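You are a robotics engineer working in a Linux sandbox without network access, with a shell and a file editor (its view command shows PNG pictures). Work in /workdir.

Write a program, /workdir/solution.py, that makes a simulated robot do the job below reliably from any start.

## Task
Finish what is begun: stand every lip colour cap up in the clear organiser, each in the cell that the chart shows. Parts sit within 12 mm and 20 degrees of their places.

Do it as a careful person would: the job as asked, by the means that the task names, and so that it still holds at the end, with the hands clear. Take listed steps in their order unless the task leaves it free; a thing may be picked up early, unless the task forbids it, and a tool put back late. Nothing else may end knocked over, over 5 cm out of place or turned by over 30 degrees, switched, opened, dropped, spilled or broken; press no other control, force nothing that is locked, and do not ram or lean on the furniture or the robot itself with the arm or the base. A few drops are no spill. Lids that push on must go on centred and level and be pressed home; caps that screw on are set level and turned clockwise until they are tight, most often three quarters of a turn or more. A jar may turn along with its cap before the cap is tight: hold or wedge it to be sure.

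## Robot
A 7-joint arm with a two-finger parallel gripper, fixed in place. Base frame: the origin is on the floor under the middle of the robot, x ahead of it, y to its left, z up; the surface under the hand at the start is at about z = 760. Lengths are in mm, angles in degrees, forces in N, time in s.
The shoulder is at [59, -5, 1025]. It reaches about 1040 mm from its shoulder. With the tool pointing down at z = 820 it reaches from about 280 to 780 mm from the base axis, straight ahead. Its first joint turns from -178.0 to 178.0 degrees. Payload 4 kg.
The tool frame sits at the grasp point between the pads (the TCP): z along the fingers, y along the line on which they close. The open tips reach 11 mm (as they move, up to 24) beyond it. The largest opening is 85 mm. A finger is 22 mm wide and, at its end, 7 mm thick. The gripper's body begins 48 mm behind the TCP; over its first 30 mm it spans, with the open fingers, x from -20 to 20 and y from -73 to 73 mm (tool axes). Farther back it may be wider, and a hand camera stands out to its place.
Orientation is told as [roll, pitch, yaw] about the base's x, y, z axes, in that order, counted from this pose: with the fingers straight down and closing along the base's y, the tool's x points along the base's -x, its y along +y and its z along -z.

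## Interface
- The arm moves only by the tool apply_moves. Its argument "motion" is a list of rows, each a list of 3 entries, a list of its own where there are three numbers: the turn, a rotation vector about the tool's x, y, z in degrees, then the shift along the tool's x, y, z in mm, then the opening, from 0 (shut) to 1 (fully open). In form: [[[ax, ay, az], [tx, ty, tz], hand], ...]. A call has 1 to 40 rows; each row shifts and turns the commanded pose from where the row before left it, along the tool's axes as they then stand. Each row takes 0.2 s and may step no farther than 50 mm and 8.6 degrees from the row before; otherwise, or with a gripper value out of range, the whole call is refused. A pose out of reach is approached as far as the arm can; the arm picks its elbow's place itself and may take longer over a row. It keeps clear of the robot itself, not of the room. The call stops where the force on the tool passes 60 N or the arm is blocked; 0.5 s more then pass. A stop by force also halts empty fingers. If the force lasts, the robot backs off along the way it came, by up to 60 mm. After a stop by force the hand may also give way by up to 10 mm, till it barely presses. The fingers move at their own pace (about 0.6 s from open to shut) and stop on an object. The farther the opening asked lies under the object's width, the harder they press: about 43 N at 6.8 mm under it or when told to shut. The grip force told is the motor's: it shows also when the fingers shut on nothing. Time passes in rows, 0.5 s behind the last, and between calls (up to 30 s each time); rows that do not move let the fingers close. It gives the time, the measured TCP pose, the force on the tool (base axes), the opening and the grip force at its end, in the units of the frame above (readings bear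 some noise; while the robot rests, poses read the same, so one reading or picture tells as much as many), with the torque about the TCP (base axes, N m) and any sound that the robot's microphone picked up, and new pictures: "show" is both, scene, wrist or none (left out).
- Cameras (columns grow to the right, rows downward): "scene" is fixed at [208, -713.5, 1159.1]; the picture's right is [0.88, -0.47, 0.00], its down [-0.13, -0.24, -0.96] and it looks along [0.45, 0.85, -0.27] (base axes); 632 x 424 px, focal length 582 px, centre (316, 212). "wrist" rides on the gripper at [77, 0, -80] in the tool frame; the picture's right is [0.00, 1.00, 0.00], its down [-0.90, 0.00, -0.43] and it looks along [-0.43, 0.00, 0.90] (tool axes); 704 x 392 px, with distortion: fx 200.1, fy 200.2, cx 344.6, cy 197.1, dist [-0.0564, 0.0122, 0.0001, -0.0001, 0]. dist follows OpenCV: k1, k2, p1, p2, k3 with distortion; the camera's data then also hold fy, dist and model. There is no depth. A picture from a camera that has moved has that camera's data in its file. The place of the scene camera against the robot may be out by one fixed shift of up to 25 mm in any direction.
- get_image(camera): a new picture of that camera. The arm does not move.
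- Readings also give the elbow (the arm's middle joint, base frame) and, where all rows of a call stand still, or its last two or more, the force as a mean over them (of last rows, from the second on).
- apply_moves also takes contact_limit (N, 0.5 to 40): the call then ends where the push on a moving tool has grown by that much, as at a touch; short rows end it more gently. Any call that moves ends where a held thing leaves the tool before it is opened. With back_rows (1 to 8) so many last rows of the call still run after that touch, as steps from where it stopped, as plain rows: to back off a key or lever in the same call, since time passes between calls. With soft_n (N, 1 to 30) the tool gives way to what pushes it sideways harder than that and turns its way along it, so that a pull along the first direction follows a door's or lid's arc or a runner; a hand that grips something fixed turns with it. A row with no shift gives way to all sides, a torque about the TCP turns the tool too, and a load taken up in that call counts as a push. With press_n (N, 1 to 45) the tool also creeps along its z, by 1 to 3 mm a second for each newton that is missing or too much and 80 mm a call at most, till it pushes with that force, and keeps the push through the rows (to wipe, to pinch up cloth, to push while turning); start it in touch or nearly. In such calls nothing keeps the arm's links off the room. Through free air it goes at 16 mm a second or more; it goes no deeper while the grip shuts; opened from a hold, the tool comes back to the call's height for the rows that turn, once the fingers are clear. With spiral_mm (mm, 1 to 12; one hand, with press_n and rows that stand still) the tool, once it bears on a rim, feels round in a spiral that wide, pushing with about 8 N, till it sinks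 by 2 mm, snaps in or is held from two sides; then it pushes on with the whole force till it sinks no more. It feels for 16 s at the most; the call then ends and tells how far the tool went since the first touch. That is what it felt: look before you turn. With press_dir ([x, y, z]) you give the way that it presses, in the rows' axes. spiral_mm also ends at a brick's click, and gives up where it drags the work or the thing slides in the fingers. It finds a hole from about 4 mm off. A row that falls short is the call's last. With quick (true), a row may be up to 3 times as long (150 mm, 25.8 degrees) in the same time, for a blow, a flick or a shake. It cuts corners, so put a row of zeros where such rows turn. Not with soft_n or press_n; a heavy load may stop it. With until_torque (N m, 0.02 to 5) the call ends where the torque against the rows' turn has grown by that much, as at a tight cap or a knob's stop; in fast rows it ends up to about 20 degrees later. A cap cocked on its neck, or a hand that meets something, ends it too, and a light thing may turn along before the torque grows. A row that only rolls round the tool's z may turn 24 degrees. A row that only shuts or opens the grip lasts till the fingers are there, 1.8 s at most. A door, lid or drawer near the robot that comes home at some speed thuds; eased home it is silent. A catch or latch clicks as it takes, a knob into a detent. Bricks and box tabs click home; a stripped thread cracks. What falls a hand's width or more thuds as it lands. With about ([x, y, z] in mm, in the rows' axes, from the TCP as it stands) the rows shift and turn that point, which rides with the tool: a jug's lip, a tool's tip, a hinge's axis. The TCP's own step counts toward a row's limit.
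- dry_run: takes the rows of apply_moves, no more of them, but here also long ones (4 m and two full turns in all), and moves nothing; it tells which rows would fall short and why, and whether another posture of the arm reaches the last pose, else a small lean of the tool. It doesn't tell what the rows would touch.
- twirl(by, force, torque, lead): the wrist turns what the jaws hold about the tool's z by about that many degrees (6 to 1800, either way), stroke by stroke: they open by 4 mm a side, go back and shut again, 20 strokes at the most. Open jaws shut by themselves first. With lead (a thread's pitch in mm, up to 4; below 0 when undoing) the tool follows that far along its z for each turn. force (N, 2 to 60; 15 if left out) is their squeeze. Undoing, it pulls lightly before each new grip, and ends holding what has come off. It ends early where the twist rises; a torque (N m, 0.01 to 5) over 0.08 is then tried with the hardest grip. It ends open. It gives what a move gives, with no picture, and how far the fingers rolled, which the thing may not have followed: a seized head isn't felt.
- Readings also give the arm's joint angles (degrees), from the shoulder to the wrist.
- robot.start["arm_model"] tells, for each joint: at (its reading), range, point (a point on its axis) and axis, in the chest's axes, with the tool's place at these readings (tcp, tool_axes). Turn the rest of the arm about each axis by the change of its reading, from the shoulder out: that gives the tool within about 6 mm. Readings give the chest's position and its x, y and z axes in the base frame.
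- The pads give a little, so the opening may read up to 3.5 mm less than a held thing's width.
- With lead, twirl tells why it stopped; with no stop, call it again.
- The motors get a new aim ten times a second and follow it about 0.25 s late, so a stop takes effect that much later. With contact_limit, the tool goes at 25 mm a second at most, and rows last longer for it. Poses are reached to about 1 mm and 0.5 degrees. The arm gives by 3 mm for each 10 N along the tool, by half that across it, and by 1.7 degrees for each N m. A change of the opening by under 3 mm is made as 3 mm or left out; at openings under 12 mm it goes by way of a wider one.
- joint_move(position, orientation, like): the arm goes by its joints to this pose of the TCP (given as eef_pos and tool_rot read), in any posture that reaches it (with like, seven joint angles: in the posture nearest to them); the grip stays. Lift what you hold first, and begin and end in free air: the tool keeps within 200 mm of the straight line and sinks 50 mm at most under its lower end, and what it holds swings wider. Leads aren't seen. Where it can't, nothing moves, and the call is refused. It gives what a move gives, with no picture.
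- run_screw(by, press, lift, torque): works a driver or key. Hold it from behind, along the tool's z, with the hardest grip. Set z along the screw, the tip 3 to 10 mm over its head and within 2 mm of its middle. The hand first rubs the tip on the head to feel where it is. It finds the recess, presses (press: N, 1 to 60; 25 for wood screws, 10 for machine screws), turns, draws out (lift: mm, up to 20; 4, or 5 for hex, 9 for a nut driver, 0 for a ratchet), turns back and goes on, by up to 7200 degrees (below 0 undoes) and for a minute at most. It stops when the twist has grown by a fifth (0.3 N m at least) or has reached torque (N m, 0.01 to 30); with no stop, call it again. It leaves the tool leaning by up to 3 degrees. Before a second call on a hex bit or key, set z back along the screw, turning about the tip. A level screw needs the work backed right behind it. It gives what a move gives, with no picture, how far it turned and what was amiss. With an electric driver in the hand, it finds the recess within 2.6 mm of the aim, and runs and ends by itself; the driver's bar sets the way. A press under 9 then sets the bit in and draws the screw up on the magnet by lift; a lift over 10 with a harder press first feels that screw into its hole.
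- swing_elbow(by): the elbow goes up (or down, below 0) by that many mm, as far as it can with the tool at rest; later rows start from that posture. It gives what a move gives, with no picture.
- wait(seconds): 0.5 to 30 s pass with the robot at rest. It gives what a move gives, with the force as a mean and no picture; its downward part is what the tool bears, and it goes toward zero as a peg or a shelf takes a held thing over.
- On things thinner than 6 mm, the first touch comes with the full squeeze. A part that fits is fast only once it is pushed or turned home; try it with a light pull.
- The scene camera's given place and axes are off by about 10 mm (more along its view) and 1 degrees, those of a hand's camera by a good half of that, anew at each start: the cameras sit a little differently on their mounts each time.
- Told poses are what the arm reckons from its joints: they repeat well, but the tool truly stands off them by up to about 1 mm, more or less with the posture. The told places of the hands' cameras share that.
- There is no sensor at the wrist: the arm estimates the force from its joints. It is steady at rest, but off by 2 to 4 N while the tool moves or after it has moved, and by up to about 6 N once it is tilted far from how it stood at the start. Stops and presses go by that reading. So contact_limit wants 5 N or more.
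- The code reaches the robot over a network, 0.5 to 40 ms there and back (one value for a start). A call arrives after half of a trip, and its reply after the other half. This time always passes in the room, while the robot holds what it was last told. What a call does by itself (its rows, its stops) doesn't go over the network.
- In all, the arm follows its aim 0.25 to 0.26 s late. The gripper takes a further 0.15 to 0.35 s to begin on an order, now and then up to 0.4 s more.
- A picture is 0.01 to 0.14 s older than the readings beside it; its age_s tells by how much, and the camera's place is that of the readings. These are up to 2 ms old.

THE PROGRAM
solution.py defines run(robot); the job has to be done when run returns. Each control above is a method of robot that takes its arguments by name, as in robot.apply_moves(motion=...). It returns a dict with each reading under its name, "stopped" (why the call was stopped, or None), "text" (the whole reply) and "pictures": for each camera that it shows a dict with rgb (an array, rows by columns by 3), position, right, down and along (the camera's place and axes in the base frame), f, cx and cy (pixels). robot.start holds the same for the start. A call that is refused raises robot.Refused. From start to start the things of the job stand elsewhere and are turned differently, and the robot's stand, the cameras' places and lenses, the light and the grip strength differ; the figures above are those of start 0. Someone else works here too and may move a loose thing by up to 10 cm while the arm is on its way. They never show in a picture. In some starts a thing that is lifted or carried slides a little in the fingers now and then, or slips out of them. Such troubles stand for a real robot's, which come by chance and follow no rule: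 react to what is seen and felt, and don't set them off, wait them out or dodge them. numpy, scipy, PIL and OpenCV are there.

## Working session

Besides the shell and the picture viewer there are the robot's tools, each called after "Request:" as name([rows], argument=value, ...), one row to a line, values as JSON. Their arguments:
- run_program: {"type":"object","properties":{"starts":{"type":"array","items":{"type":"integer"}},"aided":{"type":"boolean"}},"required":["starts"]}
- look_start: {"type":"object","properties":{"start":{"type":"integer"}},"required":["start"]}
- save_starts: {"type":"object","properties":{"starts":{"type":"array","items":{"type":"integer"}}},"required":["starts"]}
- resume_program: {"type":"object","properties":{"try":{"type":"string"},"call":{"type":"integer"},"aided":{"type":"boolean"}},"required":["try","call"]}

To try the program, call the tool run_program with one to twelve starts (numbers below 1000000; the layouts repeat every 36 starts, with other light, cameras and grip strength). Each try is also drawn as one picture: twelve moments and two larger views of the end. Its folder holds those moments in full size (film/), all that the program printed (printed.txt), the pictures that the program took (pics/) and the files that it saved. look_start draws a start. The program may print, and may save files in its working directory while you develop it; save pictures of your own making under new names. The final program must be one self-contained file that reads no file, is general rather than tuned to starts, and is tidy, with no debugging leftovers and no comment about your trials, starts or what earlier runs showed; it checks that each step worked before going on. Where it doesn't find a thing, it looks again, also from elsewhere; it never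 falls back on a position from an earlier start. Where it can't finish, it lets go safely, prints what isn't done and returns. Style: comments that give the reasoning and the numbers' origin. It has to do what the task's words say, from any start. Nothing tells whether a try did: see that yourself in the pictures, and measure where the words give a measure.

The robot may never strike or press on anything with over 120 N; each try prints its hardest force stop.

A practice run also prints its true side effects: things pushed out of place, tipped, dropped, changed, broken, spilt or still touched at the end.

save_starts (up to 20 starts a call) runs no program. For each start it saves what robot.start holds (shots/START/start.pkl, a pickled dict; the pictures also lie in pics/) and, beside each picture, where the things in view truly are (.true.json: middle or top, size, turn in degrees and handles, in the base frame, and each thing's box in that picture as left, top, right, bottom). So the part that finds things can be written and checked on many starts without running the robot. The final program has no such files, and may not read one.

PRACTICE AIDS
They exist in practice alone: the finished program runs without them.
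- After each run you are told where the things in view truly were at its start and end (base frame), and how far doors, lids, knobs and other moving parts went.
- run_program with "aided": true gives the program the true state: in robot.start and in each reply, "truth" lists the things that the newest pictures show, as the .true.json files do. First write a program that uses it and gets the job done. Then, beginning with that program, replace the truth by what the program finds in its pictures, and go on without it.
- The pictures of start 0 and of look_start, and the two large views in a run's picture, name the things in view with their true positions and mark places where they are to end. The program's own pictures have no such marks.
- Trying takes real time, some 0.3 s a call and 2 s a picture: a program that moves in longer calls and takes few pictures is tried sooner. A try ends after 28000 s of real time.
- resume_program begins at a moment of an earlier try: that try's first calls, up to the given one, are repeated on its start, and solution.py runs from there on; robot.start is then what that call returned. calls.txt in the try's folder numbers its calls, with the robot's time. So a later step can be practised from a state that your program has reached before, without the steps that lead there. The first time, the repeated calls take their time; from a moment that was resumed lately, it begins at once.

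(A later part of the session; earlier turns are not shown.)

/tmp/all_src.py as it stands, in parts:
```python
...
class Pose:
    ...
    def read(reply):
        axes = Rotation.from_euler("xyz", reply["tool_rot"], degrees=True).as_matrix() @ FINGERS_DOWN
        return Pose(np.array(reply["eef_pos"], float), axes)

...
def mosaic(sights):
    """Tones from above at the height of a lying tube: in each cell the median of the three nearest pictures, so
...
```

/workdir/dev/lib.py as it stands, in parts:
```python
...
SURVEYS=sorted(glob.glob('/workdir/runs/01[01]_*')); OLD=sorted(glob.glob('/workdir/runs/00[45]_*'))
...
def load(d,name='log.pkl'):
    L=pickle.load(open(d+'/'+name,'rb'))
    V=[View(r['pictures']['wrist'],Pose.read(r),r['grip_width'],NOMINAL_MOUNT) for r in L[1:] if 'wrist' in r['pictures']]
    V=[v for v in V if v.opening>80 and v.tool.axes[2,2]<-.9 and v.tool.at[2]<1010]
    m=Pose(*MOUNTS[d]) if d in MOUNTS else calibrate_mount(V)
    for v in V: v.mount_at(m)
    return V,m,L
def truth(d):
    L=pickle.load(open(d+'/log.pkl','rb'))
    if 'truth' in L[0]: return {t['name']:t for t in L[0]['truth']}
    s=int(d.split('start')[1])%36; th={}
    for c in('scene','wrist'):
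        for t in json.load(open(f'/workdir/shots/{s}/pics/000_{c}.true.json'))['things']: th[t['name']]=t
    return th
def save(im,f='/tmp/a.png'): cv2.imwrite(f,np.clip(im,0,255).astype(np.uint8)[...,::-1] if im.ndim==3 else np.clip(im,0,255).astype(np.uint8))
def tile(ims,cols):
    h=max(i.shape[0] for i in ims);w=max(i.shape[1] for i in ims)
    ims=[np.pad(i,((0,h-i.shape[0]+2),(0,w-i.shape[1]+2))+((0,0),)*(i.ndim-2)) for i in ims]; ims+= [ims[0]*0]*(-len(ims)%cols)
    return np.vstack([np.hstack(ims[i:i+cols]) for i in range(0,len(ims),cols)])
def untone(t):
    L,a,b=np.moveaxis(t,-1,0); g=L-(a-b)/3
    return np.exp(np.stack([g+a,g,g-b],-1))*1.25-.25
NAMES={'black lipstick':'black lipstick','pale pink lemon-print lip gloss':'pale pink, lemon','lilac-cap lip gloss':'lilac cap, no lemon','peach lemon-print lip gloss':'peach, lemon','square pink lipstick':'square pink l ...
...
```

```bash
cd /workdir; cat src/d_camera.py; cat dev/e_tubes.tpl
```

```text
# ---------------------------------------------------------------- the hand camera

# Where the camera nominally sits in the tool frame; the axes are the picture's right, down and along.
NOMINAL_MOUNT = Pose(np.array([77.1, 0.0, -80.6]), turn("y", -25.49) @ turn("z", 90))

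# Straight edges of the outline of the open gripper's +y half (tool frame, from - to), ordered so that the
# background lies on the same side of each. They were measured in the hand camera's pictures.
FINGER_EDGES = np.array([
    [[9.52, -43.67, 8.75], [9.54, -48.60, 8.76]], [[-5.65, -42.55, 10.48], [6.62, -42.56, 10.48]],
    [[-10.99, -42.53, -24.60], [-10.99, -42.55, 4.85]], [[6.67, -55.90, -6.80], [6.67, -56.04, -21.80]],
    [[11.76, -73.70, -42.36], [11.76, -71.07, -63.28]], [[6.52, -61.90, -31.55], [6.52, -66.46, -33.22]],
    [[9.62, -8.44, -48.71], [9.63, -14.52, -48.69]], [[9.62, -0.97, -50.56], [9.62, -6.66, -49.03]],
    [[16.85, -39.73, -55.67], [16.85, -35.74, -60.37]]])


class View:
    """A picture of the hand camera, with the tool's pose and the opening at which it was taken."""

    def __init__(self, picture, tool, opening, mount):
        self.rgb = picture["rgb"].astype(np.float32)
        self.grey = self.rgb.mean(axis=2)
        self.focal = np.array([picture["f"], picture["fy"]])
        self.centre = np.array([picture["cx"], picture["cy"]]) - 0.5        # told from a pixel's corner
        self.distortion = picture["dist"]
        self.tool, self.opening = tool, opening
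        self.mount_at(mount)

    def mount_at(self, mount):
        self.camera = Pose(self.tool.to_base(mount.at), self.tool.axes @ mount.axes)

    def project(self, points):
        """Pixels (column, row) of base-frame points; far outside the picture for those that it can't show."""
        x, y, depth = np.moveaxis(self.camera.to_own(points), -1, 0)
        x, y = x / np.maximum(depth, 1), y / np.maximum(depth, 1)
        r2 = np.minimum(x * x + y * y, 6)       # the picture's corners lie at 5; beyond, the polynomial is void
        k1, k2, p1, p2, _ = self.distortion
        gain = 1 + r2 * (k1 + r2 * k2)
        lens = np.stack([x * gain + 2 * p1 * x * y + p2 * (r2 + 2 * x * x),
                         y * gain + p1 * (r2 + 2 * y * y) + 2 * p2 * x * y], axis=-1)
        return lens * self.focal + self.centre

    def inside(self, pixels):
        return ((pixels > 3) & (pixels < np.array(self.grey.shape[::-1]) - 4)).all(axis=-1)

    def silhouette(self, bodies, grow):
        """Mask of convex bodies, each given by points in the base frame, grown by some pixels."""
        mask = np.zeros(self.grey.shape, np.uint8)
        for points in bodies:
            pixels = np.clip(self.project(points), -2000, 2000).round().astype(np.int32)
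            cv2.fillConvexPoly(mask, cv2.convexHull(pixels), 1)
        return cv2.dilate(mask, np.ones((2 * grow + 1, 2 * grow + 1), np.uint8)) > 0

    def open_sky(self):
        """1 where the gripper does not hide the scene, else 0."""
        parts = finger_parts(round(self.opening)) + [PALM]
        mask = ~self.silhouette([self.tool.to_base(part) for part in parts], grow=2)
        mask[:2] = mask[-2:] = mask[:, :2] = mask[:, -2:] = False
        return mask.astype(np.float32)

    def tones(self):
        """Per pixel: lightness, redness and yellowness against the bare table near it (see tones_of). That takes
        out the exposure, the colour cast and the light's fall-off toward the wall."""
        logs = np.log(cv2.resize(self.rgb, None, fx=0.25, fy=0.25, interpolation=cv2.INTER_AREA) + 1)
        lightness = logs.mean(axis=2)
        tint = logs - lightness[..., None]
        slope = np.hypot(*np.gradient(lightness))
        table = (slope < 0.03) & (self.open_sky[2::4, 2::4] > 0) & (abs(tint).max(axis=2) < 0.15)
        table[0, 0] = True
        cast = np.median(tint[table], axis=0)
        table &= abs(tint - cast).max(axis=2) < 0.04
        field = np.full_like(lightness, np.median(lightness[table]) if table.any() else 0)
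        for tolerance in (0.6, 0.25):
            weight = (table & (abs(lightness - field) < tolerance)).astype(np.float32)
            field = field + cv2.GaussianBlur(weight * (lightness - field), (0, 0), 9) / (
                cv2.GaussianBlur(weight, (0, 0), 9) + 0.01)
        return tones_of(self.rgb / cv2.resize(np.exp(field[..., None] + cast), self.grey.shape[::-1]))


def tones_of(colours):
    """Log lightness, redness and yellowness of colours given as fractions of the table's. The added 0.25 keeps
    the grain of dark things small."""
    red, green, blue = np.moveaxis(np.log((colours + 0.25) / 1.25), -1, 0)
    return np.stack([(red + green + blue) / 3, red - green, green - blue], axis=-1).astype(np.float32)


def sample(image, pixels):
    """The image at pixels of any array shape, interpolated."""
    flat = pixels.reshape(-1, 2).astype(np.float32)
    rows = np.resize(flat, (-(-len(flat) // 1024), 1024, 2))        # OpenCV limits the side of a map
    values = cv2.remap(image, rows, None, cv2.INTER_LINEAR, borderMode=cv2.BORDER_REPLICATE)
    return values.reshape((-1,) + image.shape[2:])[:len(flat)].reshape(pixels.shape[:-1] + image.shape[2:])


def across(view, points, directions):
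    """Pixels of points on lines in space, and the lines' unit normals in the picture."""
    pixels = view.project(points)
    tangent = unit(view.project(points + 0.2 * unit(directions)) - pixels + 1e-9)
    return pixels, np.stack([-tangent[..., 1], tangent[..., 0]], axis=-1)


def strongest(grey, pixels, normals, reach, order):
    """Within reach (pixels) along each normal: where the picture brightens fastest (order 1) or has its
    brightest thin line (order 2), to a fraction of a pixel, and how strongly; 0 where there is no such peak."""
    steps = np.arange(-reach - 3, reach + 3.01, 0.25)
    tangents = normals[:, ::-1] * [1, -1]
    grid = pixels[:, None, None] + normals[:, None, None] * steps[:, None, None]
    grid = grid + tangents[:, None, None] * np.array([[-1.0], [0.0], [1.0]])
    profile = map_coordinates(grey, [grid[..., 1], grid[..., 0]], order=3, mode="nearest").mean(axis=2)
    response = gaussian_filter1d(profile, 3.2, axis=1, order=order, truncate=6) * (4 if order == 1 else -16)
    peak = 12 + response[:, 12:-12].argmax(axis=1)
    before, at, after = (response[np.arange(len(peak)), peak + k] for k in (-1, 0, 1))
    offset = steps[peak] + 0.125 * (before - after) / np.minimum(before - 2 * at + after, -1e-9)
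    is_peak = (at > before) & (at > after)
    return pixels + normals * np.where(is_peak, offset, 0)[:, None], np.where(is_peak, at, 0)


def calibrate_mount(views):
    """The camera's true place on the hand, from the open fingers' outline in several pictures of the table.
    It sits up to about 12 mm and 0.8 degrees off the nominal one, far more than a cell forgives."""
    # The gripper is the only thing that is dark in all the pictures.
    grey = np.sort([view.grey for view in views], axis=0)[-3:].mean(axis=0)
    view = View({"rgb": grey[..., None], "f": views[0].focal[0], "fy": views[0].focal[1],
                 "cx": views[0].centre[0] + 0.5, "cy": views[0].centre[1] + 0.5, "dist": views[0].distortion},
                Pose(np.zeros(3), np.eye(3)), 85, NOMINAL_MOUNT)
    edges = np.concatenate([FINGER_EDGES, FINGER_EDGES[:, ::-1] * [1, -1, 1]])
    directions = np.repeat(edges[:, 1] - edges[:, 0], 8, axis=0)
    points = np.linspace(edges[:, 0], edges[:, 1], 8, axis=1).reshape(-1, 3)

    def mount(error):
        axes = NOMINAL_MOUNT.axes @ Rotation.from_rotvec(error[3:6], degrees=True).as_matrix()
        return Pose(NOMINAL_MOUNT.to_base(error[:3]), axes)

    shifts = np.array(list(itertools.product(np.arange(-18, 18.1, 1.2), repeat=3)))
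    normals = across(view, points, directions)[1][1::3]
    pixels = view.project(points[1::3] - (shifts @ NOMINAL_MOUNT.axes.T)[:, None])
    log_grey = np.log(grey + 10)
    contrast = sample(log_grey, pixels + 3 * normals) - sample(log_grey, pixels - 3 * normals)
    contrast = np.where(view.inside(pixels), np.minimum(contrast, 0.8), 0.4)       # the palm may be out of frame
    error = np.r_[shifts[contrast.mean(axis=1).argmax()], 0, 0, 0, 0]
    for reach in (5, 3, 2):
        view.mount_at(mount(error))
        pixels, normals = across(view, points, directions)
        found, strength = strongest(grey, pixels, normals, reach, order=1)
        good = (strength > 0.06 * np.median(grey)) & view.inside(pixels)

        def misfit(error):      # the seventh number is how far blur widens the outline; the tail is the prior
            view.mount_at(mount(error))
            gaps = ((view.project(points) - found) * normals).sum(axis=1) + error[6]
            return np.r_[gaps[good], error * [0.03, 0.03, 0.03, 0.4, 0.4, 0.4, 0.5]]

        error = least_squares(misfit, error, loss="soft_l1", f_scale=0.3).x
    if good.sum() < max(50, 0.8 * view.inside(pixels).sum()) or np.median(abs(misfit(error))) > 0.4:
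        return None
    return mount(error)
# ---------------------------------------------------------------- the lip colours

class Kind:
    """One lip colour: its size, and its colours from the foot to the top of the cap."""

    def __init__(self, name, width, faces, bands, square=False):
        self.name, self.width, self.square = name, width, square
        self.radius = width / 2
        ends, colours = zip(*(band.split(":") for band in bands.split()))
        self.length = float(ends[-1])
        self.faces = self.tones_from(faces.split())
        fine = np.arange(0, self.length, 0.25)
        blurred = gaussian_filter1d(self.tones_from(colours)[np.searchsorted(np.array(ends, float), fine)], 4, axis=0)
        self.stations = np.linspace(2, self.length - 2, round(self.length / 2))
        self.tones = blurred[(self.stations * 4).astype(int)]

    @staticmethod
    def tones_from(colours):
        return tones_of(np.array([list(bytes.fromhex(colour)) for colour in colours]) / 128)


#KINDS


@dataclass
class Tube:
    kind: Kind
    foot: np.ndarray        # the middle of its lower end
    axis: np.ndarray        # unit vector from the foot to the cap

    def at(self, distance):
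        return self.foot + np.multiply.outer(distance, self.axis)

    @property
    def top(self):
        return self.at(self.kind.length)

    @property
    def middle(self):
        return self.at(self.kind.length / 2)

    def sides(self):
        """Two unit vectors across the tube; the first is level, or along y for a standing one."""
        side = unit(np.cross(UP, self.axis) if abs(self.axis[2]) < 0.7 else np.cross(self.axis, level(0)))
        return side, np.cross(self.axis, side)

    def surface(self):
        side, over = self.sides()
        ring = level(np.arange(0, 360, 45))[:, :2]
        ring = self.kind.radius * (ring.round() if self.kind.square else ring) @ [side, over]
        return (self.at(np.linspace(0, self.kind.length, 12))[:, None] + ring).reshape(-1, 3)

    def distance(self, points):
        """Signed distance of points from the tube's surface."""
        offset = points - self.middle
        side, over = (abs(offset @ vector) for vector in self.sides())
        radial = (np.maximum(side, over) if self.kind.square else np.hypot(side, over)) - self.kind.radius
        axial = abs(offset @ self.axis) - self.kind.length / 2
        return np.minimum(np.maximum(radial, axial), 0) + np.hypot(np.maximum(radial, 0), np.maximum(axial, 0))


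def lying(kind, x, y, heading):
    """The tube on the table with its middle at x, y and its cap toward the heading."""
    axis = level(heading)
    return Tube(kind, np.array([x, y, TABLE + kind.radius]) - axis * kind.length / 2, axis)


TONE_SPREAD = np.array([0.11, 0.035, 0.035])      # how far a tube's tones scatter between pictures


def likeness(differences):
    """1 for equal tones, falling toward 0; a print or a glint costs no more than any other mismatch."""
    return 1 / (1 + ((differences / TONE_SPREAD) ** 2).sum(axis=-1) / 6)


def look_along(view, kind, feet, axes, visible):
    """What a picture shows where the tube would be, for many guessed poses. Returns the tones and the visibility
    of three groups of spots: across each station (out, in, three in the middle, in, out), at each end (in, out)
    and on each end face (two near its rim, where the black lipstick's ends differ)."""
    to_camera = view.camera.at - feet
    along = (to_camera * axes).sum(axis=1, keepdims=True)
    facing = unit(to_camera - along * axes)
    side = np.cross(axes, facing)
    half = np.full((len(feet), 1), kind.radius)
    if kind.square:
        half = half * np.where(abs(axes[:, 2:]) < 0.1, abs(facing[:, 2:]) + abs(side[:, 2:]), 1)
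    step = max(0.9, 1.1 * np.linalg.norm(to_camera[0]) / view.focal[0])       # a little over a pixel
    lateral = half * [-1, -1, -0.45, 0, 0.45, 1, 1] + step * np.array([-1, 1, 0, 0, 0, -1, 1])
    rise = kind.radius * np.array([0, 0, 0.89, 1, 0.89, 0, 0])
    section = lateral[..., None] * side[:, None] + rise[:, None] * facing[:, None]
    body = (feet[:, None] + kind.stations[:, None] * axes[:, None])[:, :, None] + section[:, None]
    centres = feet[:, None] + np.array([[0], [kind.length]]) * axes[:, None]
    outward = np.array([[-1], [1]]) * axes[:, None]
    shown = (unit(view.camera.at - centres) * outward).sum(axis=-1)       # > 0 where the end face is in sight
    # The outline of an end is its far rim where the face shows, else its near rim.
    rims = centres - 0.85 * kind.radius * np.sign(shown)[..., None] * facing[:, None]
    ends = rims[:, :, None] + (step / np.sqrt(1 - shown ** 2))[..., None, None] * np.array([[-1], [1]]) * outward[:, :, None]
    faces = centres[:, :, None] + np.array([[-0.7], [0.7]]) * kind.radius * side[:, None, None]
    pixels = [view.project(points) for points in (body, ends, faces)]
    tones = [sample(view.tones, spots) for spots in pixels]
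    seen = [sample(visible, spots) for spots in pixels]
    seen[2] = seen[2] * np.clip((shown - 0.25) * 4, 0, 1)[..., None]
    return tones, seen


def evidence(view, kind, feet, axes, visible):
    """How well each guessed pose explains the picture: summed colour likeness, summed outline strength, and the
    weight of the spots that are in sight."""
    (body, ends, faces), (body_seen, ends_seen, faces_seen) = look_along(view, kind, feet, axes, visible)
    seen = body_seen[:, :, 2:5].min(axis=2)
    differences = body[:, :, 2:5].mean(axis=2) - kind.tones
    # Shade darkens a tube as a whole, so most of the common difference in lightness is forgiven.
    shade = (np.clip(differences[..., 0], -0.25, 0.25) * seen).sum(axis=1) / (seen.sum(axis=1) + 1e-6)
    differences[..., 0] -= 0.7 * shade[:, None]
    colour = (likeness(differences) * seen).sum(axis=1)
    colour += (likeness((faces - kind.faces[:, None]) / 2) * faces_seen).sum(axis=(1, 2))

    def contrast(a, b):
        return np.log1p(np.linalg.norm((a - b) * [1, 1.5, 1.5], axis=-1) / 0.12)

    sides = contrast(body[:, :, [0, 6]], body[:, :, [1, 5]]) * body_seen[:, :, [0, 6]]
    caps = contrast(ends[:, :, 0], ends[:, :, 1]) * ends_seen.min(axis=2)
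    return colour, sides.mean(axis=2).sum(axis=1) + 4 * caps.sum(axis=1), seen.sum(axis=1) + faces_seen.sum(axis=(1, 2))


def rate(sights, kind, feet, axes):
    """Mean colour likeness, mean outline strength and the share in sight, over several (view, visible) pairs."""
    colour, outline, weight = np.sum([evidence(view, kind, feet, axes, visible) for view, visible in sights], axis=0)
    return colour / (weight + 2), outline / (weight + 2), weight / len(kind.stations)


def climb(score, start, steps, rounds):
    """Pattern search: try every combination of one step down, none or up, and halve the steps when none wins."""
    best, steps = np.array(start, float), np.array(steps, float)
    pattern = np.array(list(itertools.product((0, -1, 1), repeat=len(best))))
    for _ in range(4 * rounds):
        winner = score(best + pattern * steps).argmax()
        best = best + pattern[winner] * steps
        if winner == 0:
            steps, rounds = steps / 2, rounds - 1
        if rounds == 0:
            break
    return best


def fit_lying(sights, tube, reach=0.0, rounds=3):
    """The lying tube's best pose within about reach of this one, with its likeness, outline and share in sight."""
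    kind, heading = tube.kind, bearing(tube.axis)
    side = tube.sides()[0]

    def poses(guesses):     # along, across, turn
        axes = level(heading + guesses[:, 2])
        return tube.middle + guesses[:, :1] * tube.axis + guesses[:, 1:2] * side - axes * kind.length / 2, axes

    def score(guesses):
        colour, outline, _ = rate(sights, kind, *poses(guesses))
        return colour + 0.35 * outline

    count = int(reach / 3)
    shifts = 3.0 * np.arange(-count, count + 1)
    guesses = np.array(list(itertools.product(shifts, shifts, (-5, 0, 5) if count else (0,))))
    best = climb(score, guesses[score(guesses).argmax()], (2, 1.6, 2), rounds)
    feet, axes = poses(best[None])
    return Tube(kind, feet[0], axes[0]), *(value[0] for value in rate(sights, kind, feet, axes))


def best_sights(sights, tube, count):
    """The nearest few of the (view, visible) pairs that show most of the tube."""
    spots = tube.at(np.linspace(0, tube.kind.length, 10))

    def badness(sight):
        view, visible = sight
        hidden = 1 - sample(visible, view.project(spots)).mean()
        return np.linalg.norm(view.camera.at - tube.middle) * (1 + 2 * hidden)

    return sorted(sights, key=badness)[:count]


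# ---------------------------------------------------------------- finding the lip colours on the table

MAP_CORNER, MAP_CELL, MAP_SHAPE = np.array([300.0, -480.0]), 1.5, (460, 760)       # x to 990, y to 660


def map_points(height):
    cells = np.stack(np.indices(MAP_SHAPE), axis=-1)
    return np.concatenate([MAP_CORNER + MAP_CELL * cells, np.full(MAP_SHAPE + (1,), height)], axis=-1)


def map_pixels(points):
    return ((points[..., :2] - MAP_CORNER) / MAP_CELL)[..., ::-1]


def mosaic(sights):
    """Tones from above at the height of a lying tube: in each cell the median of the three nearest pictures, so
    that what stands higher, and thus elsewhere in each picture, fades."""
    points = map_points(TABLE + 10)
    tones, distances = [], []
    for view, visible in sights:
        pixels = view.project(points)
        tones.append(sample(view.tones, pixels))
        distances.append(np.linalg.norm(points - view.camera.at, axis=-1) + 1e4 * (sample(visible, pixels) < 0.99))
    order = np.argsort(distances, axis=0)[:3]
    distances = np.take_along_axis(np.array(distances), order, axis=0)
    tones = np.take_along_axis(np.array(tones), order[..., None], axis=0)
    tones = np.where((distances > 1.6 * distances[0])[..., None], tones[0], tones)
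    return np.median(tones, axis=0) * (distances[0] < 1e4)[..., None]


def guesses_for(kinds, tones, count):
    """For each kind the most promising lying poses, from a sweep of its colours over the mosaic."""
    tones = cv2.GaussianBlur(tones, (0, 0), 1.0)
    slopes = np.stack(np.gradient(tones * np.float32([1, 1.5, 1.5]), axis=(0, 1)), axis=-1)
    busy = cv2.blur(np.linalg.norm(slopes, axis=(2, 3)), (9, 9)) > 0.022
    busy[1::2] = busy[:, 1::2] = busy[:45] = busy[-45:] = busy[:, :45] = busy[:, -45:] = False
    cells = np.flatnonzero(busy)
    stations = np.arange(-60, 61, 3.0)
    spans = np.array([abs(stations) < kind.length / 2 - 1.5 for kind in kinds] * 2, np.float32)
    spans /= spans.sum(axis=1, keepdims=True)
    wanted = np.array([[np.interp(sign * stations + kind.length / 2, kind.stations, channel) for channel in kind.tones.T]
                       for sign in (1, -1) for kind in kinds], np.float32).transpose(0, 2, 1) / TONE_SPREAD
    scaled = (tones / TONE_SPREAD).astype(np.float32).reshape(-1, 3)
    best = np.full((len(cells), len(kinds)), -np.inf)
    best_heading = np.zeros(best.shape)
    for heading in range(0, 180, 5):
        axis, side = level(heading)[:2], level(heading + 90)[:2]

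        def line(offset):
            return cells[:, None] + ((stations[:, None] * axis + offset * side) / MAP_CELL).round().astype(int) @ [MAP_SHAPE[1], 1]

        found = scaled[line(0)]
        misfit = (found ** 2).sum(axis=2) @ spans.T + ((wanted ** 2).sum(axis=2) * spans).sum(axis=1)
        misfit -= 2 * found.reshape(len(cells), -1) @ (wanted * spans[..., None]).reshape(len(spans), -1).T.astype(np.float32)
        edges = np.log1p(np.linalg.norm(slopes @ side.astype(np.float32), axis=2) / 0.04).ravel()
        outline = np.minimum(edges[line(-7.5)] @ spans.T, edges[line(7.5)] @ spans.T)
        scores = 1 / (1 + misfit / 6) + 0.35 * outline
        for flip, score in zip((0, 180), np.split(scores, 2, axis=1)):
            best_heading[score > best] = heading + flip
            best = np.maximum(best, score)
    places = map_points(0).reshape(-1, 3)[cells, :2]
    guesses = []
    for kind, score, headings in zip(kinds, best.T, best_heading.T):
        for _ in range(count):
            i = score.argmax()
            guesses.append(lying(kind, *places[i], headings[i]))
            score[np.linalg.norm(places - places[i], axis=1) < 12] = -np.inf
    return guesses


def either_way(sights, tube, reach=0.0):
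    """The better fit of the tube as it is and end for end."""
    fits = [fit_lying(sights, guess, reach) for guess in (tube, Tube(tube.kind, tube.top, -tube.axis))]
    return max(fits, key=lambda fit: fit[1] + 0.35 * fit[2])


def find_tubes(sights, kinds):
    """The set of lying tubes, one of each kind at most and none in another, that explains the pictures best."""
    options, worths = [], []
    for guess in guesses_for(kinds, mosaic(sights), 6):
        near = best_sights(sights, guess, 3)
        tube, colour, outline, share = fit_lying(near, guess, rounds=1)
        if colour > 0.5:
            tube, colour, outline, share = either_way(near, tube)
        worth = colour + 0.35 * min(outline, 0.9) - 0.75
        if worth > 0 and share > 0.8:
            options.append(tube)
            worths.append(worth * tube.kind.length)
    if not options:
        return []
    cores = np.array([tube.at(np.linspace(6, tube.kind.length - 6, 15)) for tube in options])
    clash = np.array([tube.distance(cores).min(axis=1) < 1 for tube in options])
    clash |= np.array([[a.kind is b.kind for a in options] for b in options])
    pairs = np.eye(len(options))[np.argwhere(np.triu(clash | clash.T, 1))].sum(axis=1)
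    chosen = milp(-np.array(worths), integrality=1, bounds=(0, 1), constraints=(pairs, 0, 1) if len(pairs) else None).x
    #DBG
    return [tube for tube, taken in zip(options, chosen) if taken > 0.5]
```

```bash
cd /workdir; sed -n 20,75p src/e_tubes.py; cat dev/lib.py dev/survey_main.py dev/evalfind.py dev/learn.py dev/mk.py dev/orgfit.py
```

```text
# Widths and colours were measured in the hand camera's pictures. After the name and the width come the colours of
# the foot's and the cap's end face, then each band's far end (mm from the foot) and colour. The colours are
# rrggbb as they look when the bare table is 808080.
KINDS = [
    Kind("square beige", 13, "6f6661 8b756a", "8:6f655f 78:7d6b61 108:8d7264", square=True),
    Kind("slim white, crusted", 12.5, "777676 848486", "55:817f80 60:585352 102.5:808082"),
    Kind("long, all pink", 16, "442f2c 685b5a", "4:665a5a 75:785657 79:654c4a 86:81695c 104:7a5c5b 108:6c5a59"),
    Kind("short, black cap", 16, "403c3c 29292a",
         "4:413b3b 7:4e3a3a 25:663f40 44:654344 48:4a3b34 61:2d2923 67:4c422e 70:28251f 86:242425"),
    Kind("long, black cap", 16, "5f5d5d 2a292a",
         "4:5d5a59 7:594847 56:623e3b 59:573d39 62:47392e 75:302a21 80:524731 83:2d291f 101:201f20"),
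    Kind("dark red, grey cap", 17, "564846 524f51", "9:534340 52:4f2f2c 68:573b36 80:4b302e 85:493937 115:484243"),
    Kind("mauve, pink cap", 14, "413737 775862", "8:3f3333 43:3f2e2e 82:3d2f30 90:5b4244 122.5:74515c"),
    Kind("cream, crusted", 16, "78726e 777471", "39:877e78 44:685e56 83:827e78"),
    Kind("red, silver cap", 15, "523430 9c8786", "6:4e4847 9:674945 53:6b3f38 56:55403c 100:746c68 104.5:5e5352"),
    Kind("all purple", 17, "636068 1d1a22", "13:575360 51:4f4a60 97:4d475e 101:494652"),
    Kind("coral and pink", 16, "381f1b 552a23",
         "4:5e372f 28:743a2e 31:81534a 62:8e675f 65:723f35 85:703226 89.5:743f36"),
    Kind("flowers on the cap", 13.5, "4d3f2d 322c2c", "14:5a2c26 30:663e38 47:61433e 58:58433f 89:705d5e 94:5f5554"),
    Kind("red stripes", 18, "86796d 2f2a28",
         "4:8b776b 12:89564b 15:86433a 23:8c4f46 26:823f37 29:835f58 76:797671 80:4c4b4a"),
    Kind("black lipstick", 20, "4c3d1e 50432b", "4:1e1a14 9:151414 66:0d0d11 70.5:18181a"),
    Kind("pale pink, lemon", 18, "786969 675d65",
         "8:867170 11:73624e 20:817549 23:87745e 36:8f7475 51:80656a 69:6c5d68"),
    Kind("lilac cap, no lemon", 18, "8c7976 2c2728", "42:816864 69:61525b 74:4d4448"),
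    Kind("peach, lemon", 18, "523d39 645d5e", "8:8c6b63 11:79614c 21:87764b 24:8b705a 40:8e6c67 55:886a6b 73:766668"),
    Kind("square pink lipstick", 20.5, "5d4944 726865",
         "5:8c7460 18:8e7b54 21:8a715a 51:94736a 56:7a544c 73:937369 77:7b6b67", square=True),
    Kind("brown, gold cap", 16.5, "332c26 6d6146", "30:3f362d 41:4f4336 44:5c4b28 75:7b6224 79:6f5f38"),
]


@dataclass
class Tube:
    kind: Kind
    foot: np.ndarray        # the middle of its lower end
    axis: np.ndarray        # unit vector from the foot to the cap

    def at(self, distance):
        return self.foot + np.multiply.outer(distance, self.axis)

    @property
    def top(self):
        return self.at(self.kind.length)

    @property
    def middle(self):
        return self.at(self.kind.length / 2)

    def sides(self):
        """Two unit vectors across the tube; the first is level, or along y for a standing one."""
        side = unit(np.cross(UP, self.axis) if abs(self.axis[2]) < 0.7 else np.cross(self.axis, level(0)))
        return side, np.cross(self.axis, side)

import glob,pickle,time,json,os,sys
_src=''.join(open(f).read()+'\n\n' for f in sorted(glob.glob('/workdir/src/[a-z]_*.py')))
open('/tmp/all_src.py','w').write(_src); exec(compile(_src,'/tmp/all_src.py','exec'),globals())
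np.set_printoptions(suppress=True,precision=2,linewidth=200)
SURVEYS=sorted(glob.glob('/workdir/runs/01[01]_*')); OLD=sorted(glob.glob('/workdir/runs/00[45]_*'))
MOUNTS=pickle.load(open('/workdir/dev/mounts.pkl','rb'))
def load(d,name='log.pkl'):
    L=pickle.load(open(d+'/'+name,'rb'))
    V=[View(r['pictures']['wrist'],Pose.read(r),r['grip_width'],NOMINAL_MOUNT) for r in L[1:] if 'wrist' in r['pictures']]
    V=[v for v in V if v.opening>80 and v.tool.axes[2,2]<-.9 and v.tool.at[2]<1010]
    m=Pose(*MOUNTS[d]) if d in MOUNTS else calibrate_mount(V)
    for v in V: v.mount_at(m)
    return V,m,L
def truth(d):
    L=pickle.load(open(d+'/log.pkl','rb'))
    if 'truth' in L[0]: return {t['name']:t for t in L[0]['truth']}
    s=int(d.split('start')[1])%36; th={}
    for c in('scene','wrist'):
        for t in json.load(open(f'/workdir/shots/{s}/pics/000_{c}.true.json'))['things']: th[t['name']]=t
    return th
def save(im,f='/tmp/a.png'): cv2.imwrite(f,np.clip(im,0,255).astype(np.uint8)[...,::-1] if im.ndim==3 else np.clip(im,0,255).astype(np.uint8))
def tile(ims,cols):
    h=max(i.shape[0] for i in ims);w=max(i.shape[1] for i in ims)
    ims=[np.pad(i,((0,h-i.shape[0]+2),(0,w-i.shape[1]+2))+((0,0),)*(i.ndim-2)) for i in ims]; ims+= [ims[0]*0]*(-len(ims)%cols)
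    return np.vstack([np.hstack(ims[i:i+cols]) for i in range(0,len(ims),cols)])
def untone(t):
    L,a,b=np.moveaxis(t,-1,0); g=L-(a-b)/3
    return np.exp(np.stack([g+a,g,g-b],-1))*1.25-.25
NAMES={'black lipstick':'black lipstick','pale pink lemon-print lip gloss':'pale pink, lemon','lilac-cap lip gloss':'lilac cap, no lemon','peach lemon-print lip gloss':'peach, lemon','square pink lipstick':'square pink lipstick','gold-cap lip gloss':'brown, gold cap','crusted cream lip oil':'cream, crusted','silver-cap lip gloss':'red, silver cap','purple lip cream':'all purple','coral and pink lip tint':'coral and pink','flower-cap lip gloss':'flowers on the cap','red-striped lip tint':'red stripes','crusted white lip tint':'slim white, crusted','clear pink lip gloss':'long, all pink','short pink black-cap lip gloss':'short, black cap','long red black-cap lip gloss':'long, black cap','frosted-cap lip tint':'dark red, grey cap'}
def true_tubes(th):
    o={}
    for k,t in th.items():
        if k in NAMES:
            u=level(t['yaw']+90); o[NAMES[k]]=(np.array(t['centre'])-u*t['size'][2]/2,t['yaw']+90)
    return o
import pickle,time
def trace(*a): print(*a,file=open('trace.txt','a'))
def run(robot):
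    np.set_printoptions(suppress=True,precision=1,linewidth=200)
    arm=Arm(robot.start); log=[robot.start]; t0=time.time()
    def rec(r,tag):
        log.append(r); trace(tag,'wall %.1f'%(time.time()-t0),r['clock'],r['eef_pos'],r['tool_rot'],r['joint angles'],r['stopped']); return r
    def swing(p,look=True):
        q=arm.posture(p,np.array(log[-1]['joint angles']))[0]
        rot=Rotation.from_matrix(p.axes@FINGERS_DOWN).as_euler('xyz',degrees=True)
        rec(robot.joint_move(position=p.at.tolist(),orientation=rot.tolist(),like=q.tolist()),f'swing {p.at} {q}')
        if look: rec(robot.apply_moves(motion=[[[0,0,0],[0,0,0],1]],show='wrist'),'look')
    def line(at):
        p=Pose.read(log[-1]); d=p.to_own(np.array(at,float)); n=int(np.ceil(np.linalg.norm(d)/48))
        rec(robot.apply_moves(motion=[[[0,0,0],(d/n).tolist(),1]]*n+[[[0,0,0],[0,0,0],1]],show='wrist'),'line')
    A=attitude(180,20)
    swing(Pose(np.array([520.,-190,975]),A))
    for p in((680,-190),(680,0),(520,0),(520,190),(680,190),(560,380)): line([*p,975])
    swing(Pose(np.array([660.,250,950]),attitude(180,65)))
    if TEST:
        swing(Pose(np.array([560.,350,850]),attitude(200,62)),False)
        swing(Pose(np.array([660.,0,960]),attitude(0,-28)))
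        swing(Pose(np.array([560.,-150,950]),attitude(100,10)),False)
        swing(Pose(np.array([560.,350,850]),attitude(200,0)),False)
        swing(Pose(np.array([560.,350,880]),attitude(200,0)),False)
        r=robot.dry_run(motion=[[[0,0,0],[0,0,50],1]]); trace(time.time()-t0,r['text'],[k for k in r])
        r=robot.dry_run(motion=[[[0,0,0],[500,0,0],1]]); trace(time.time()-t0,r['text'],r['stopped'])
        trace(log[-1]['text'])
        rec(robot.apply_moves(motion=[[[0,0,0],[0,0,0],0]]),'shut'); trace(log[-1]['text'])
    pickle.dump(log,open('log.pkl','wb'))
exec(open('/workdir/dev/lib.py').read())
out={}
for d in (OLD+SURVEYS)[int(sys.argv[1])::int(sys.argv[2])]:
    V,m,L=load(d); T=true_tubes(truth(d)); sights=[(v,v.open_sky) for v in V]; t0=time.time()
    F=find_tubes(sights,KINDS); msg=''; E=[]; lo=(9,'');mg=(9,'')
    for t in F:
        near=best_sights(sights,t,3); c,o,s=[x[0] for x in rate(near,t.kind,t.foot[None],t.axis[None])]; lo=min(lo,(round(float(c),2),t.kind.name))
        r=fit_lying(near,Tube(t.kind,t.top,-t.axis)); mg=min(mg,(round(float(c+.35*o-r[1]-.35*r[2]),3),t.kind.name))
        if t.kind.name in T:
            f,h=T[t.kind.name]; mid=f+level(h)*t.kind.length/2; e=[(t.middle-mid)@level(h),(t.middle-mid)@level(h+90),wrap(bearing(t.axis)-h)]
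            if np.abs(e).max()>3: msg+=f' {t.kind.name} {np.array(e)}'
            else: E.append(e)
    print(d[14:],len(F),'%.1fs'%(time.time()-t0),np.sqrt(np.mean(np.square(E),0)),lo,mg,[k.name for k in KINDS if k not in [t.kind for t in F]],msg,flush=True)
    out[d]=[(t.kind.name,t.foot,t.axis) for t in F]
pickle.dump(out,open(f'/workdir/dev/found{sys.argv[1]}.pkl','wb'))
sys_path=__import__('sys').path.insert(0,'/workdir/dev'); import mk
exec(open('/workdir/dev/lib.py').read())
def hexof(t): return ''.join('%02x'%int(np.clip(round(c*128),0,255)) for c in untone(np.array(t)))
def bands(prof,s,L,pen=1.2):
    x=prof/TONE_SPREAD; n=len(x); c1=np.vstack([0*x[0],np.cumsum(x,0)]); c2=np.r_[0,np.cumsum((x*x).sum(1))]
    best=np.full(n+1,1e18); best[0]=0; arg=np.zeros(n+1,int)
    for j in range(1,n+1):
        for i in range(max(0,j-3)+1):
            if j-i<3: continue
            c=best[i]+c2[j]-c2[i]-((c1[j]-c1[i])**2).sum()/(j-i)+pen*5
            if c<best[j]: best[j]=c;arg[j]=i
    o=[];j=n
    while j: i=arg[j]; o.append('%g:%s'%(L if j==n else (s[j-1]+s[j])/2,hexof(prof[i:j].mean(0)))); j=i
    return ' '.join(o[::-1])
def learn(samples,K,pen=1.2):
    for name,S in samples.items():
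        w,f,b,sq=K[name]; L=float(b.split()[-1].split(':')[0]); kind=Kind(name,w,f,b,sq); kind.stations=np.arange(1.5,L-1,1.)
        P=[];F=[[],[]]
        for t,sights in S:
            for i,(v,vis) in enumerate(sights):
                (body,_,faces),(bs,_,fs)=look_along(v,kind,t.foot[None],t.axis[None],vis)
                if i<2 and bs[0,:,2:5].min()>.99: P.append(body[0,:,2:5].mean(1))
                for e in(0,1):
                    if fs[0,e].min()>.9: F[e].append(faces[0,e].mean(0))
        prof=np.median(P,0)
        K[name]=(w,' '.join(hexof(np.median(F[e],0) if len(F[e])>1 else prof[-e]) for e in(0,1)),bands(prof,kind.stations,L,pen),sq)
        print(name,len(P),len(F[0]),len(F[1]),np.median(abs(np.array(P)-prof),axis=(0,1))*1.48)
    mk.write(K)
import pickle
def write(K):
    s='''# Widths and colours were measured in the hand camera's pictures. After the name and the width come the colours of
# the foot's and the cap's end face, then each band's far end (mm from the foot) and colour. The colours are
# rrggbb as they look when the bare table is 808080.
KINDS = [
'''
    for k,(w,f,b,sq) in K.items():
        l=f'    Kind("{k}", {w}, "{f}",'; r=f'"{b}"'+(', square=True' if sq else '')+'),\n'
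        s+=l+' '+r if len(l+r)<120 else l+'\n         '+r
    s+=']'
    open('/workdir/src/e_tubes.py','w').write(open('/workdir/dev/e_tubes.tpl').read().replace('#KINDS',s))
    pickle.dump(K,open('/workdir/dev/kinds.pkl','wb'))
if __name__=='__main__': write(pickle.load(open('/workdir/dev/kinds.pkl','rb')))
import sys; sys.path.insert(0,'/workdir/dev')
from fing import *
import json
from scipy.ndimage import gaussian_filter1d
np.set_printoptions(suppress=True,linewidth=200)
segs,X=pickle.load(open('dev/fing.pkl','rb'))
def load(d):
    L=pickle.load(open(d+'/log.pkl','rb')); x=X[d] if d in X else X['runs/005_start1']
    dd=np.mean([Cam(r['pictures']['wrist']).p0-(pose(r)[0]+pose(r)[1]@C0) for r in L if 'wrist' in r['pictures']],0)
    cams=[]
    for r in L:
        if 'wrist' not in r['pictures']: continue
        c=Cam(r['pictures']['wrist']); c.p0-=dd; c.set(x[:6]); c.width=r['grip_width']; cams.append(c)
    return cams
def truth(d):
    s=int(d.split('start')[1])%36; th={}
    for c in('scene','wrist'):
        for t in json.load(open(f'shots/{s}/pics/000_{c}.true.json'))['things']: th[t['name']]=t
    return th
def pts(g):
    xs=g[:5];zs=g[5:10];ys=g[10:17]; P=[];D=[]
    for i in range(5):
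        for j in range(6):
            for t in(.3,.5,.7): P.append([xs[i],ys[j]+(ys[j+1]-ys[j])*t,zs[i]]);D.append([0,1,0])
    for j in range(7):
        for i in range(4):
            for t in(.3,.5,.7): P.append([xs[i]+(xs[i+1]-xs[i])*t,ys[j],g[17]+g[18]*(xs[i]+(xs[i+1]-xs[i])*t)]);D.append([1,0,g[18]])
    return np.array(P),np.array(D)
def W(P,o): return P@Rot.from_euler('z',o[2],degrees=True).as_matrix().T+[o[0],o[1],760+o[3]]
def meas(c,P,D,reach):
    g=c.rgb.astype(float).mean(2)
    uv=c.proj(P); d=c.proj(P+D*.5)-uv; d/=np.linalg.norm(d,axis=1,keepdims=True); nn=np.c_[-d[:,1],d[:,0]]
    s=np.arange(-reach-3,reach+3.01,.25)
    Q=uv[:,None,None]+nn[:,None,None]*s[None,:,None,None]+d[:,None,None]*np.array([-1,0,1])[None,None,:,None]
    v=map_coordinates(g,[Q[...,1],Q[...,0]],order=3,mode='nearest').mean(2)
    rd=-gaussian_filter1d(v,3.5,axis=1,order=2,truncate=6)*16
    j=12+rd[:,12:-12].argmax(1); a=np.arange(len(j))
    dj=.5*(rd[a,j-1]-rd[a,j+1])/(rd[a,j-1]-2*rd[a,j]+rd[a,j+1]-1e-9)
    med=np.median(g[:200])
    ok=(j>12)&(j<len(s)-13)&(rd[a,j]>.02*med)&(v[a,j-9]>.6*med)&(v[a,j+9]>.6*med)&(uv[:,0]>30)&(uv[:,0]<670)&(uv[:,1]>3)&(uv[:,1]<385)
    return ok,uv+nn*(s[j]+dj*.25)[:,None],nn
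if __name__=='__main__':
    g=np.r_[-50,-25,0,25,50,22,32.25,42.5,52.75,63,np.arange(-75,76,25),42.5,.41].astype(float)
    runs=list(X)+['runs/003_start1']; C=[load(d) for d in runs]
    O=np.array([[*truth(d)['clear lipstick organiser']['centre'][:2],truth(d)['clear lipstick organiser']['yaw']+90,0] for d in runs]); O0=O.copy()
    for reach in(4,3,2,1.5):
        P,D=pts(g); M=[[meas(c,W(P,o),W(P+D,o)-W(P,o),reach) for c in cs] for cs,o in zip(C,O)]
        def f(v):
            P,_=pts(v[:19]); r=[]
            for cs,ms,o in zip(C,M,v[19:].reshape(-1,4)):
                Pw=W(P,o)
                for c,(ok,uv,nn) in zip(cs,ms): r.append(((c.proj(Pw[ok])-uv[ok])*nn[ok]).sum(1))
            oo=v[19:].reshape(-1,4)
            return np.concatenate(r+[100*np.r_[v[:5].mean(),v[10:17].mean(),oo[:,3].mean()]])
        v=least_squares(f,np.r_[g,O.ravel()],loss='cauchy',f_scale=.5,max_nfev=15).x; g=v[:19]; O=v[19:].reshape(-1,4)
        print(g.round(2),len(f(v)),np.median(abs(f(v))))
    print((O-O0).round(2))
    pickle.dump(dict(zip(runs,O)),open('dev/org.pkl','wb'))
```

View /workdir/start0/pics/000_scene.png

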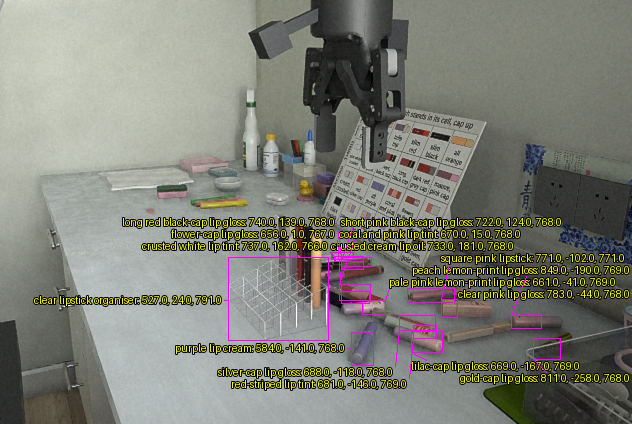

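```bash
cd /workdir; cat > /tmp/m.py <<'E'
exec(open('/workdir/dev/lib.py').read())
F={**pickle.load(open('dev/found0.pkl','rb')),**pickle.load(open('dev/found1.pkl','rb'))}
ims=[]
for d in SURVEYS[:6]:
    V,m,L=load(d); s=[(v,v.open_sky) for v in V]
    im=(untone(mosaic(s))*150).clip(0,255).astype(np.uint8).copy()
    ims.append(im[::-1,::-1].copy())
    th=truth(d); print(d,[k for k in th if k not in NAMES], th['clear lipstick organiser']['centre'])
save(tile(ims,2))
E
python /tmp/m.py
```

```text
/workdir/runs/010_start13 ['clear lipstick organiser'] [478.0, 102.0, 791.0]
/workdir/runs/011_start38 ['clear lipstick organiser'] [723.0, 60.0, 791.0]
/workdir/runs/011_start43 ['clear lipstick organiser'] [735.0, -92.0, 791.0]
/workdir/runs/011_start47 ['clear lipstick organiser'] [713.0, -38.0, 791.0]
/workdir/runs/011_start50 ['clear lipstick organiser'] [697.0, -36.0, 791.0]
/workdir/runs/011_start51 ['clear lipstick organiser'] [697.0, 64.0, 791.0]
```

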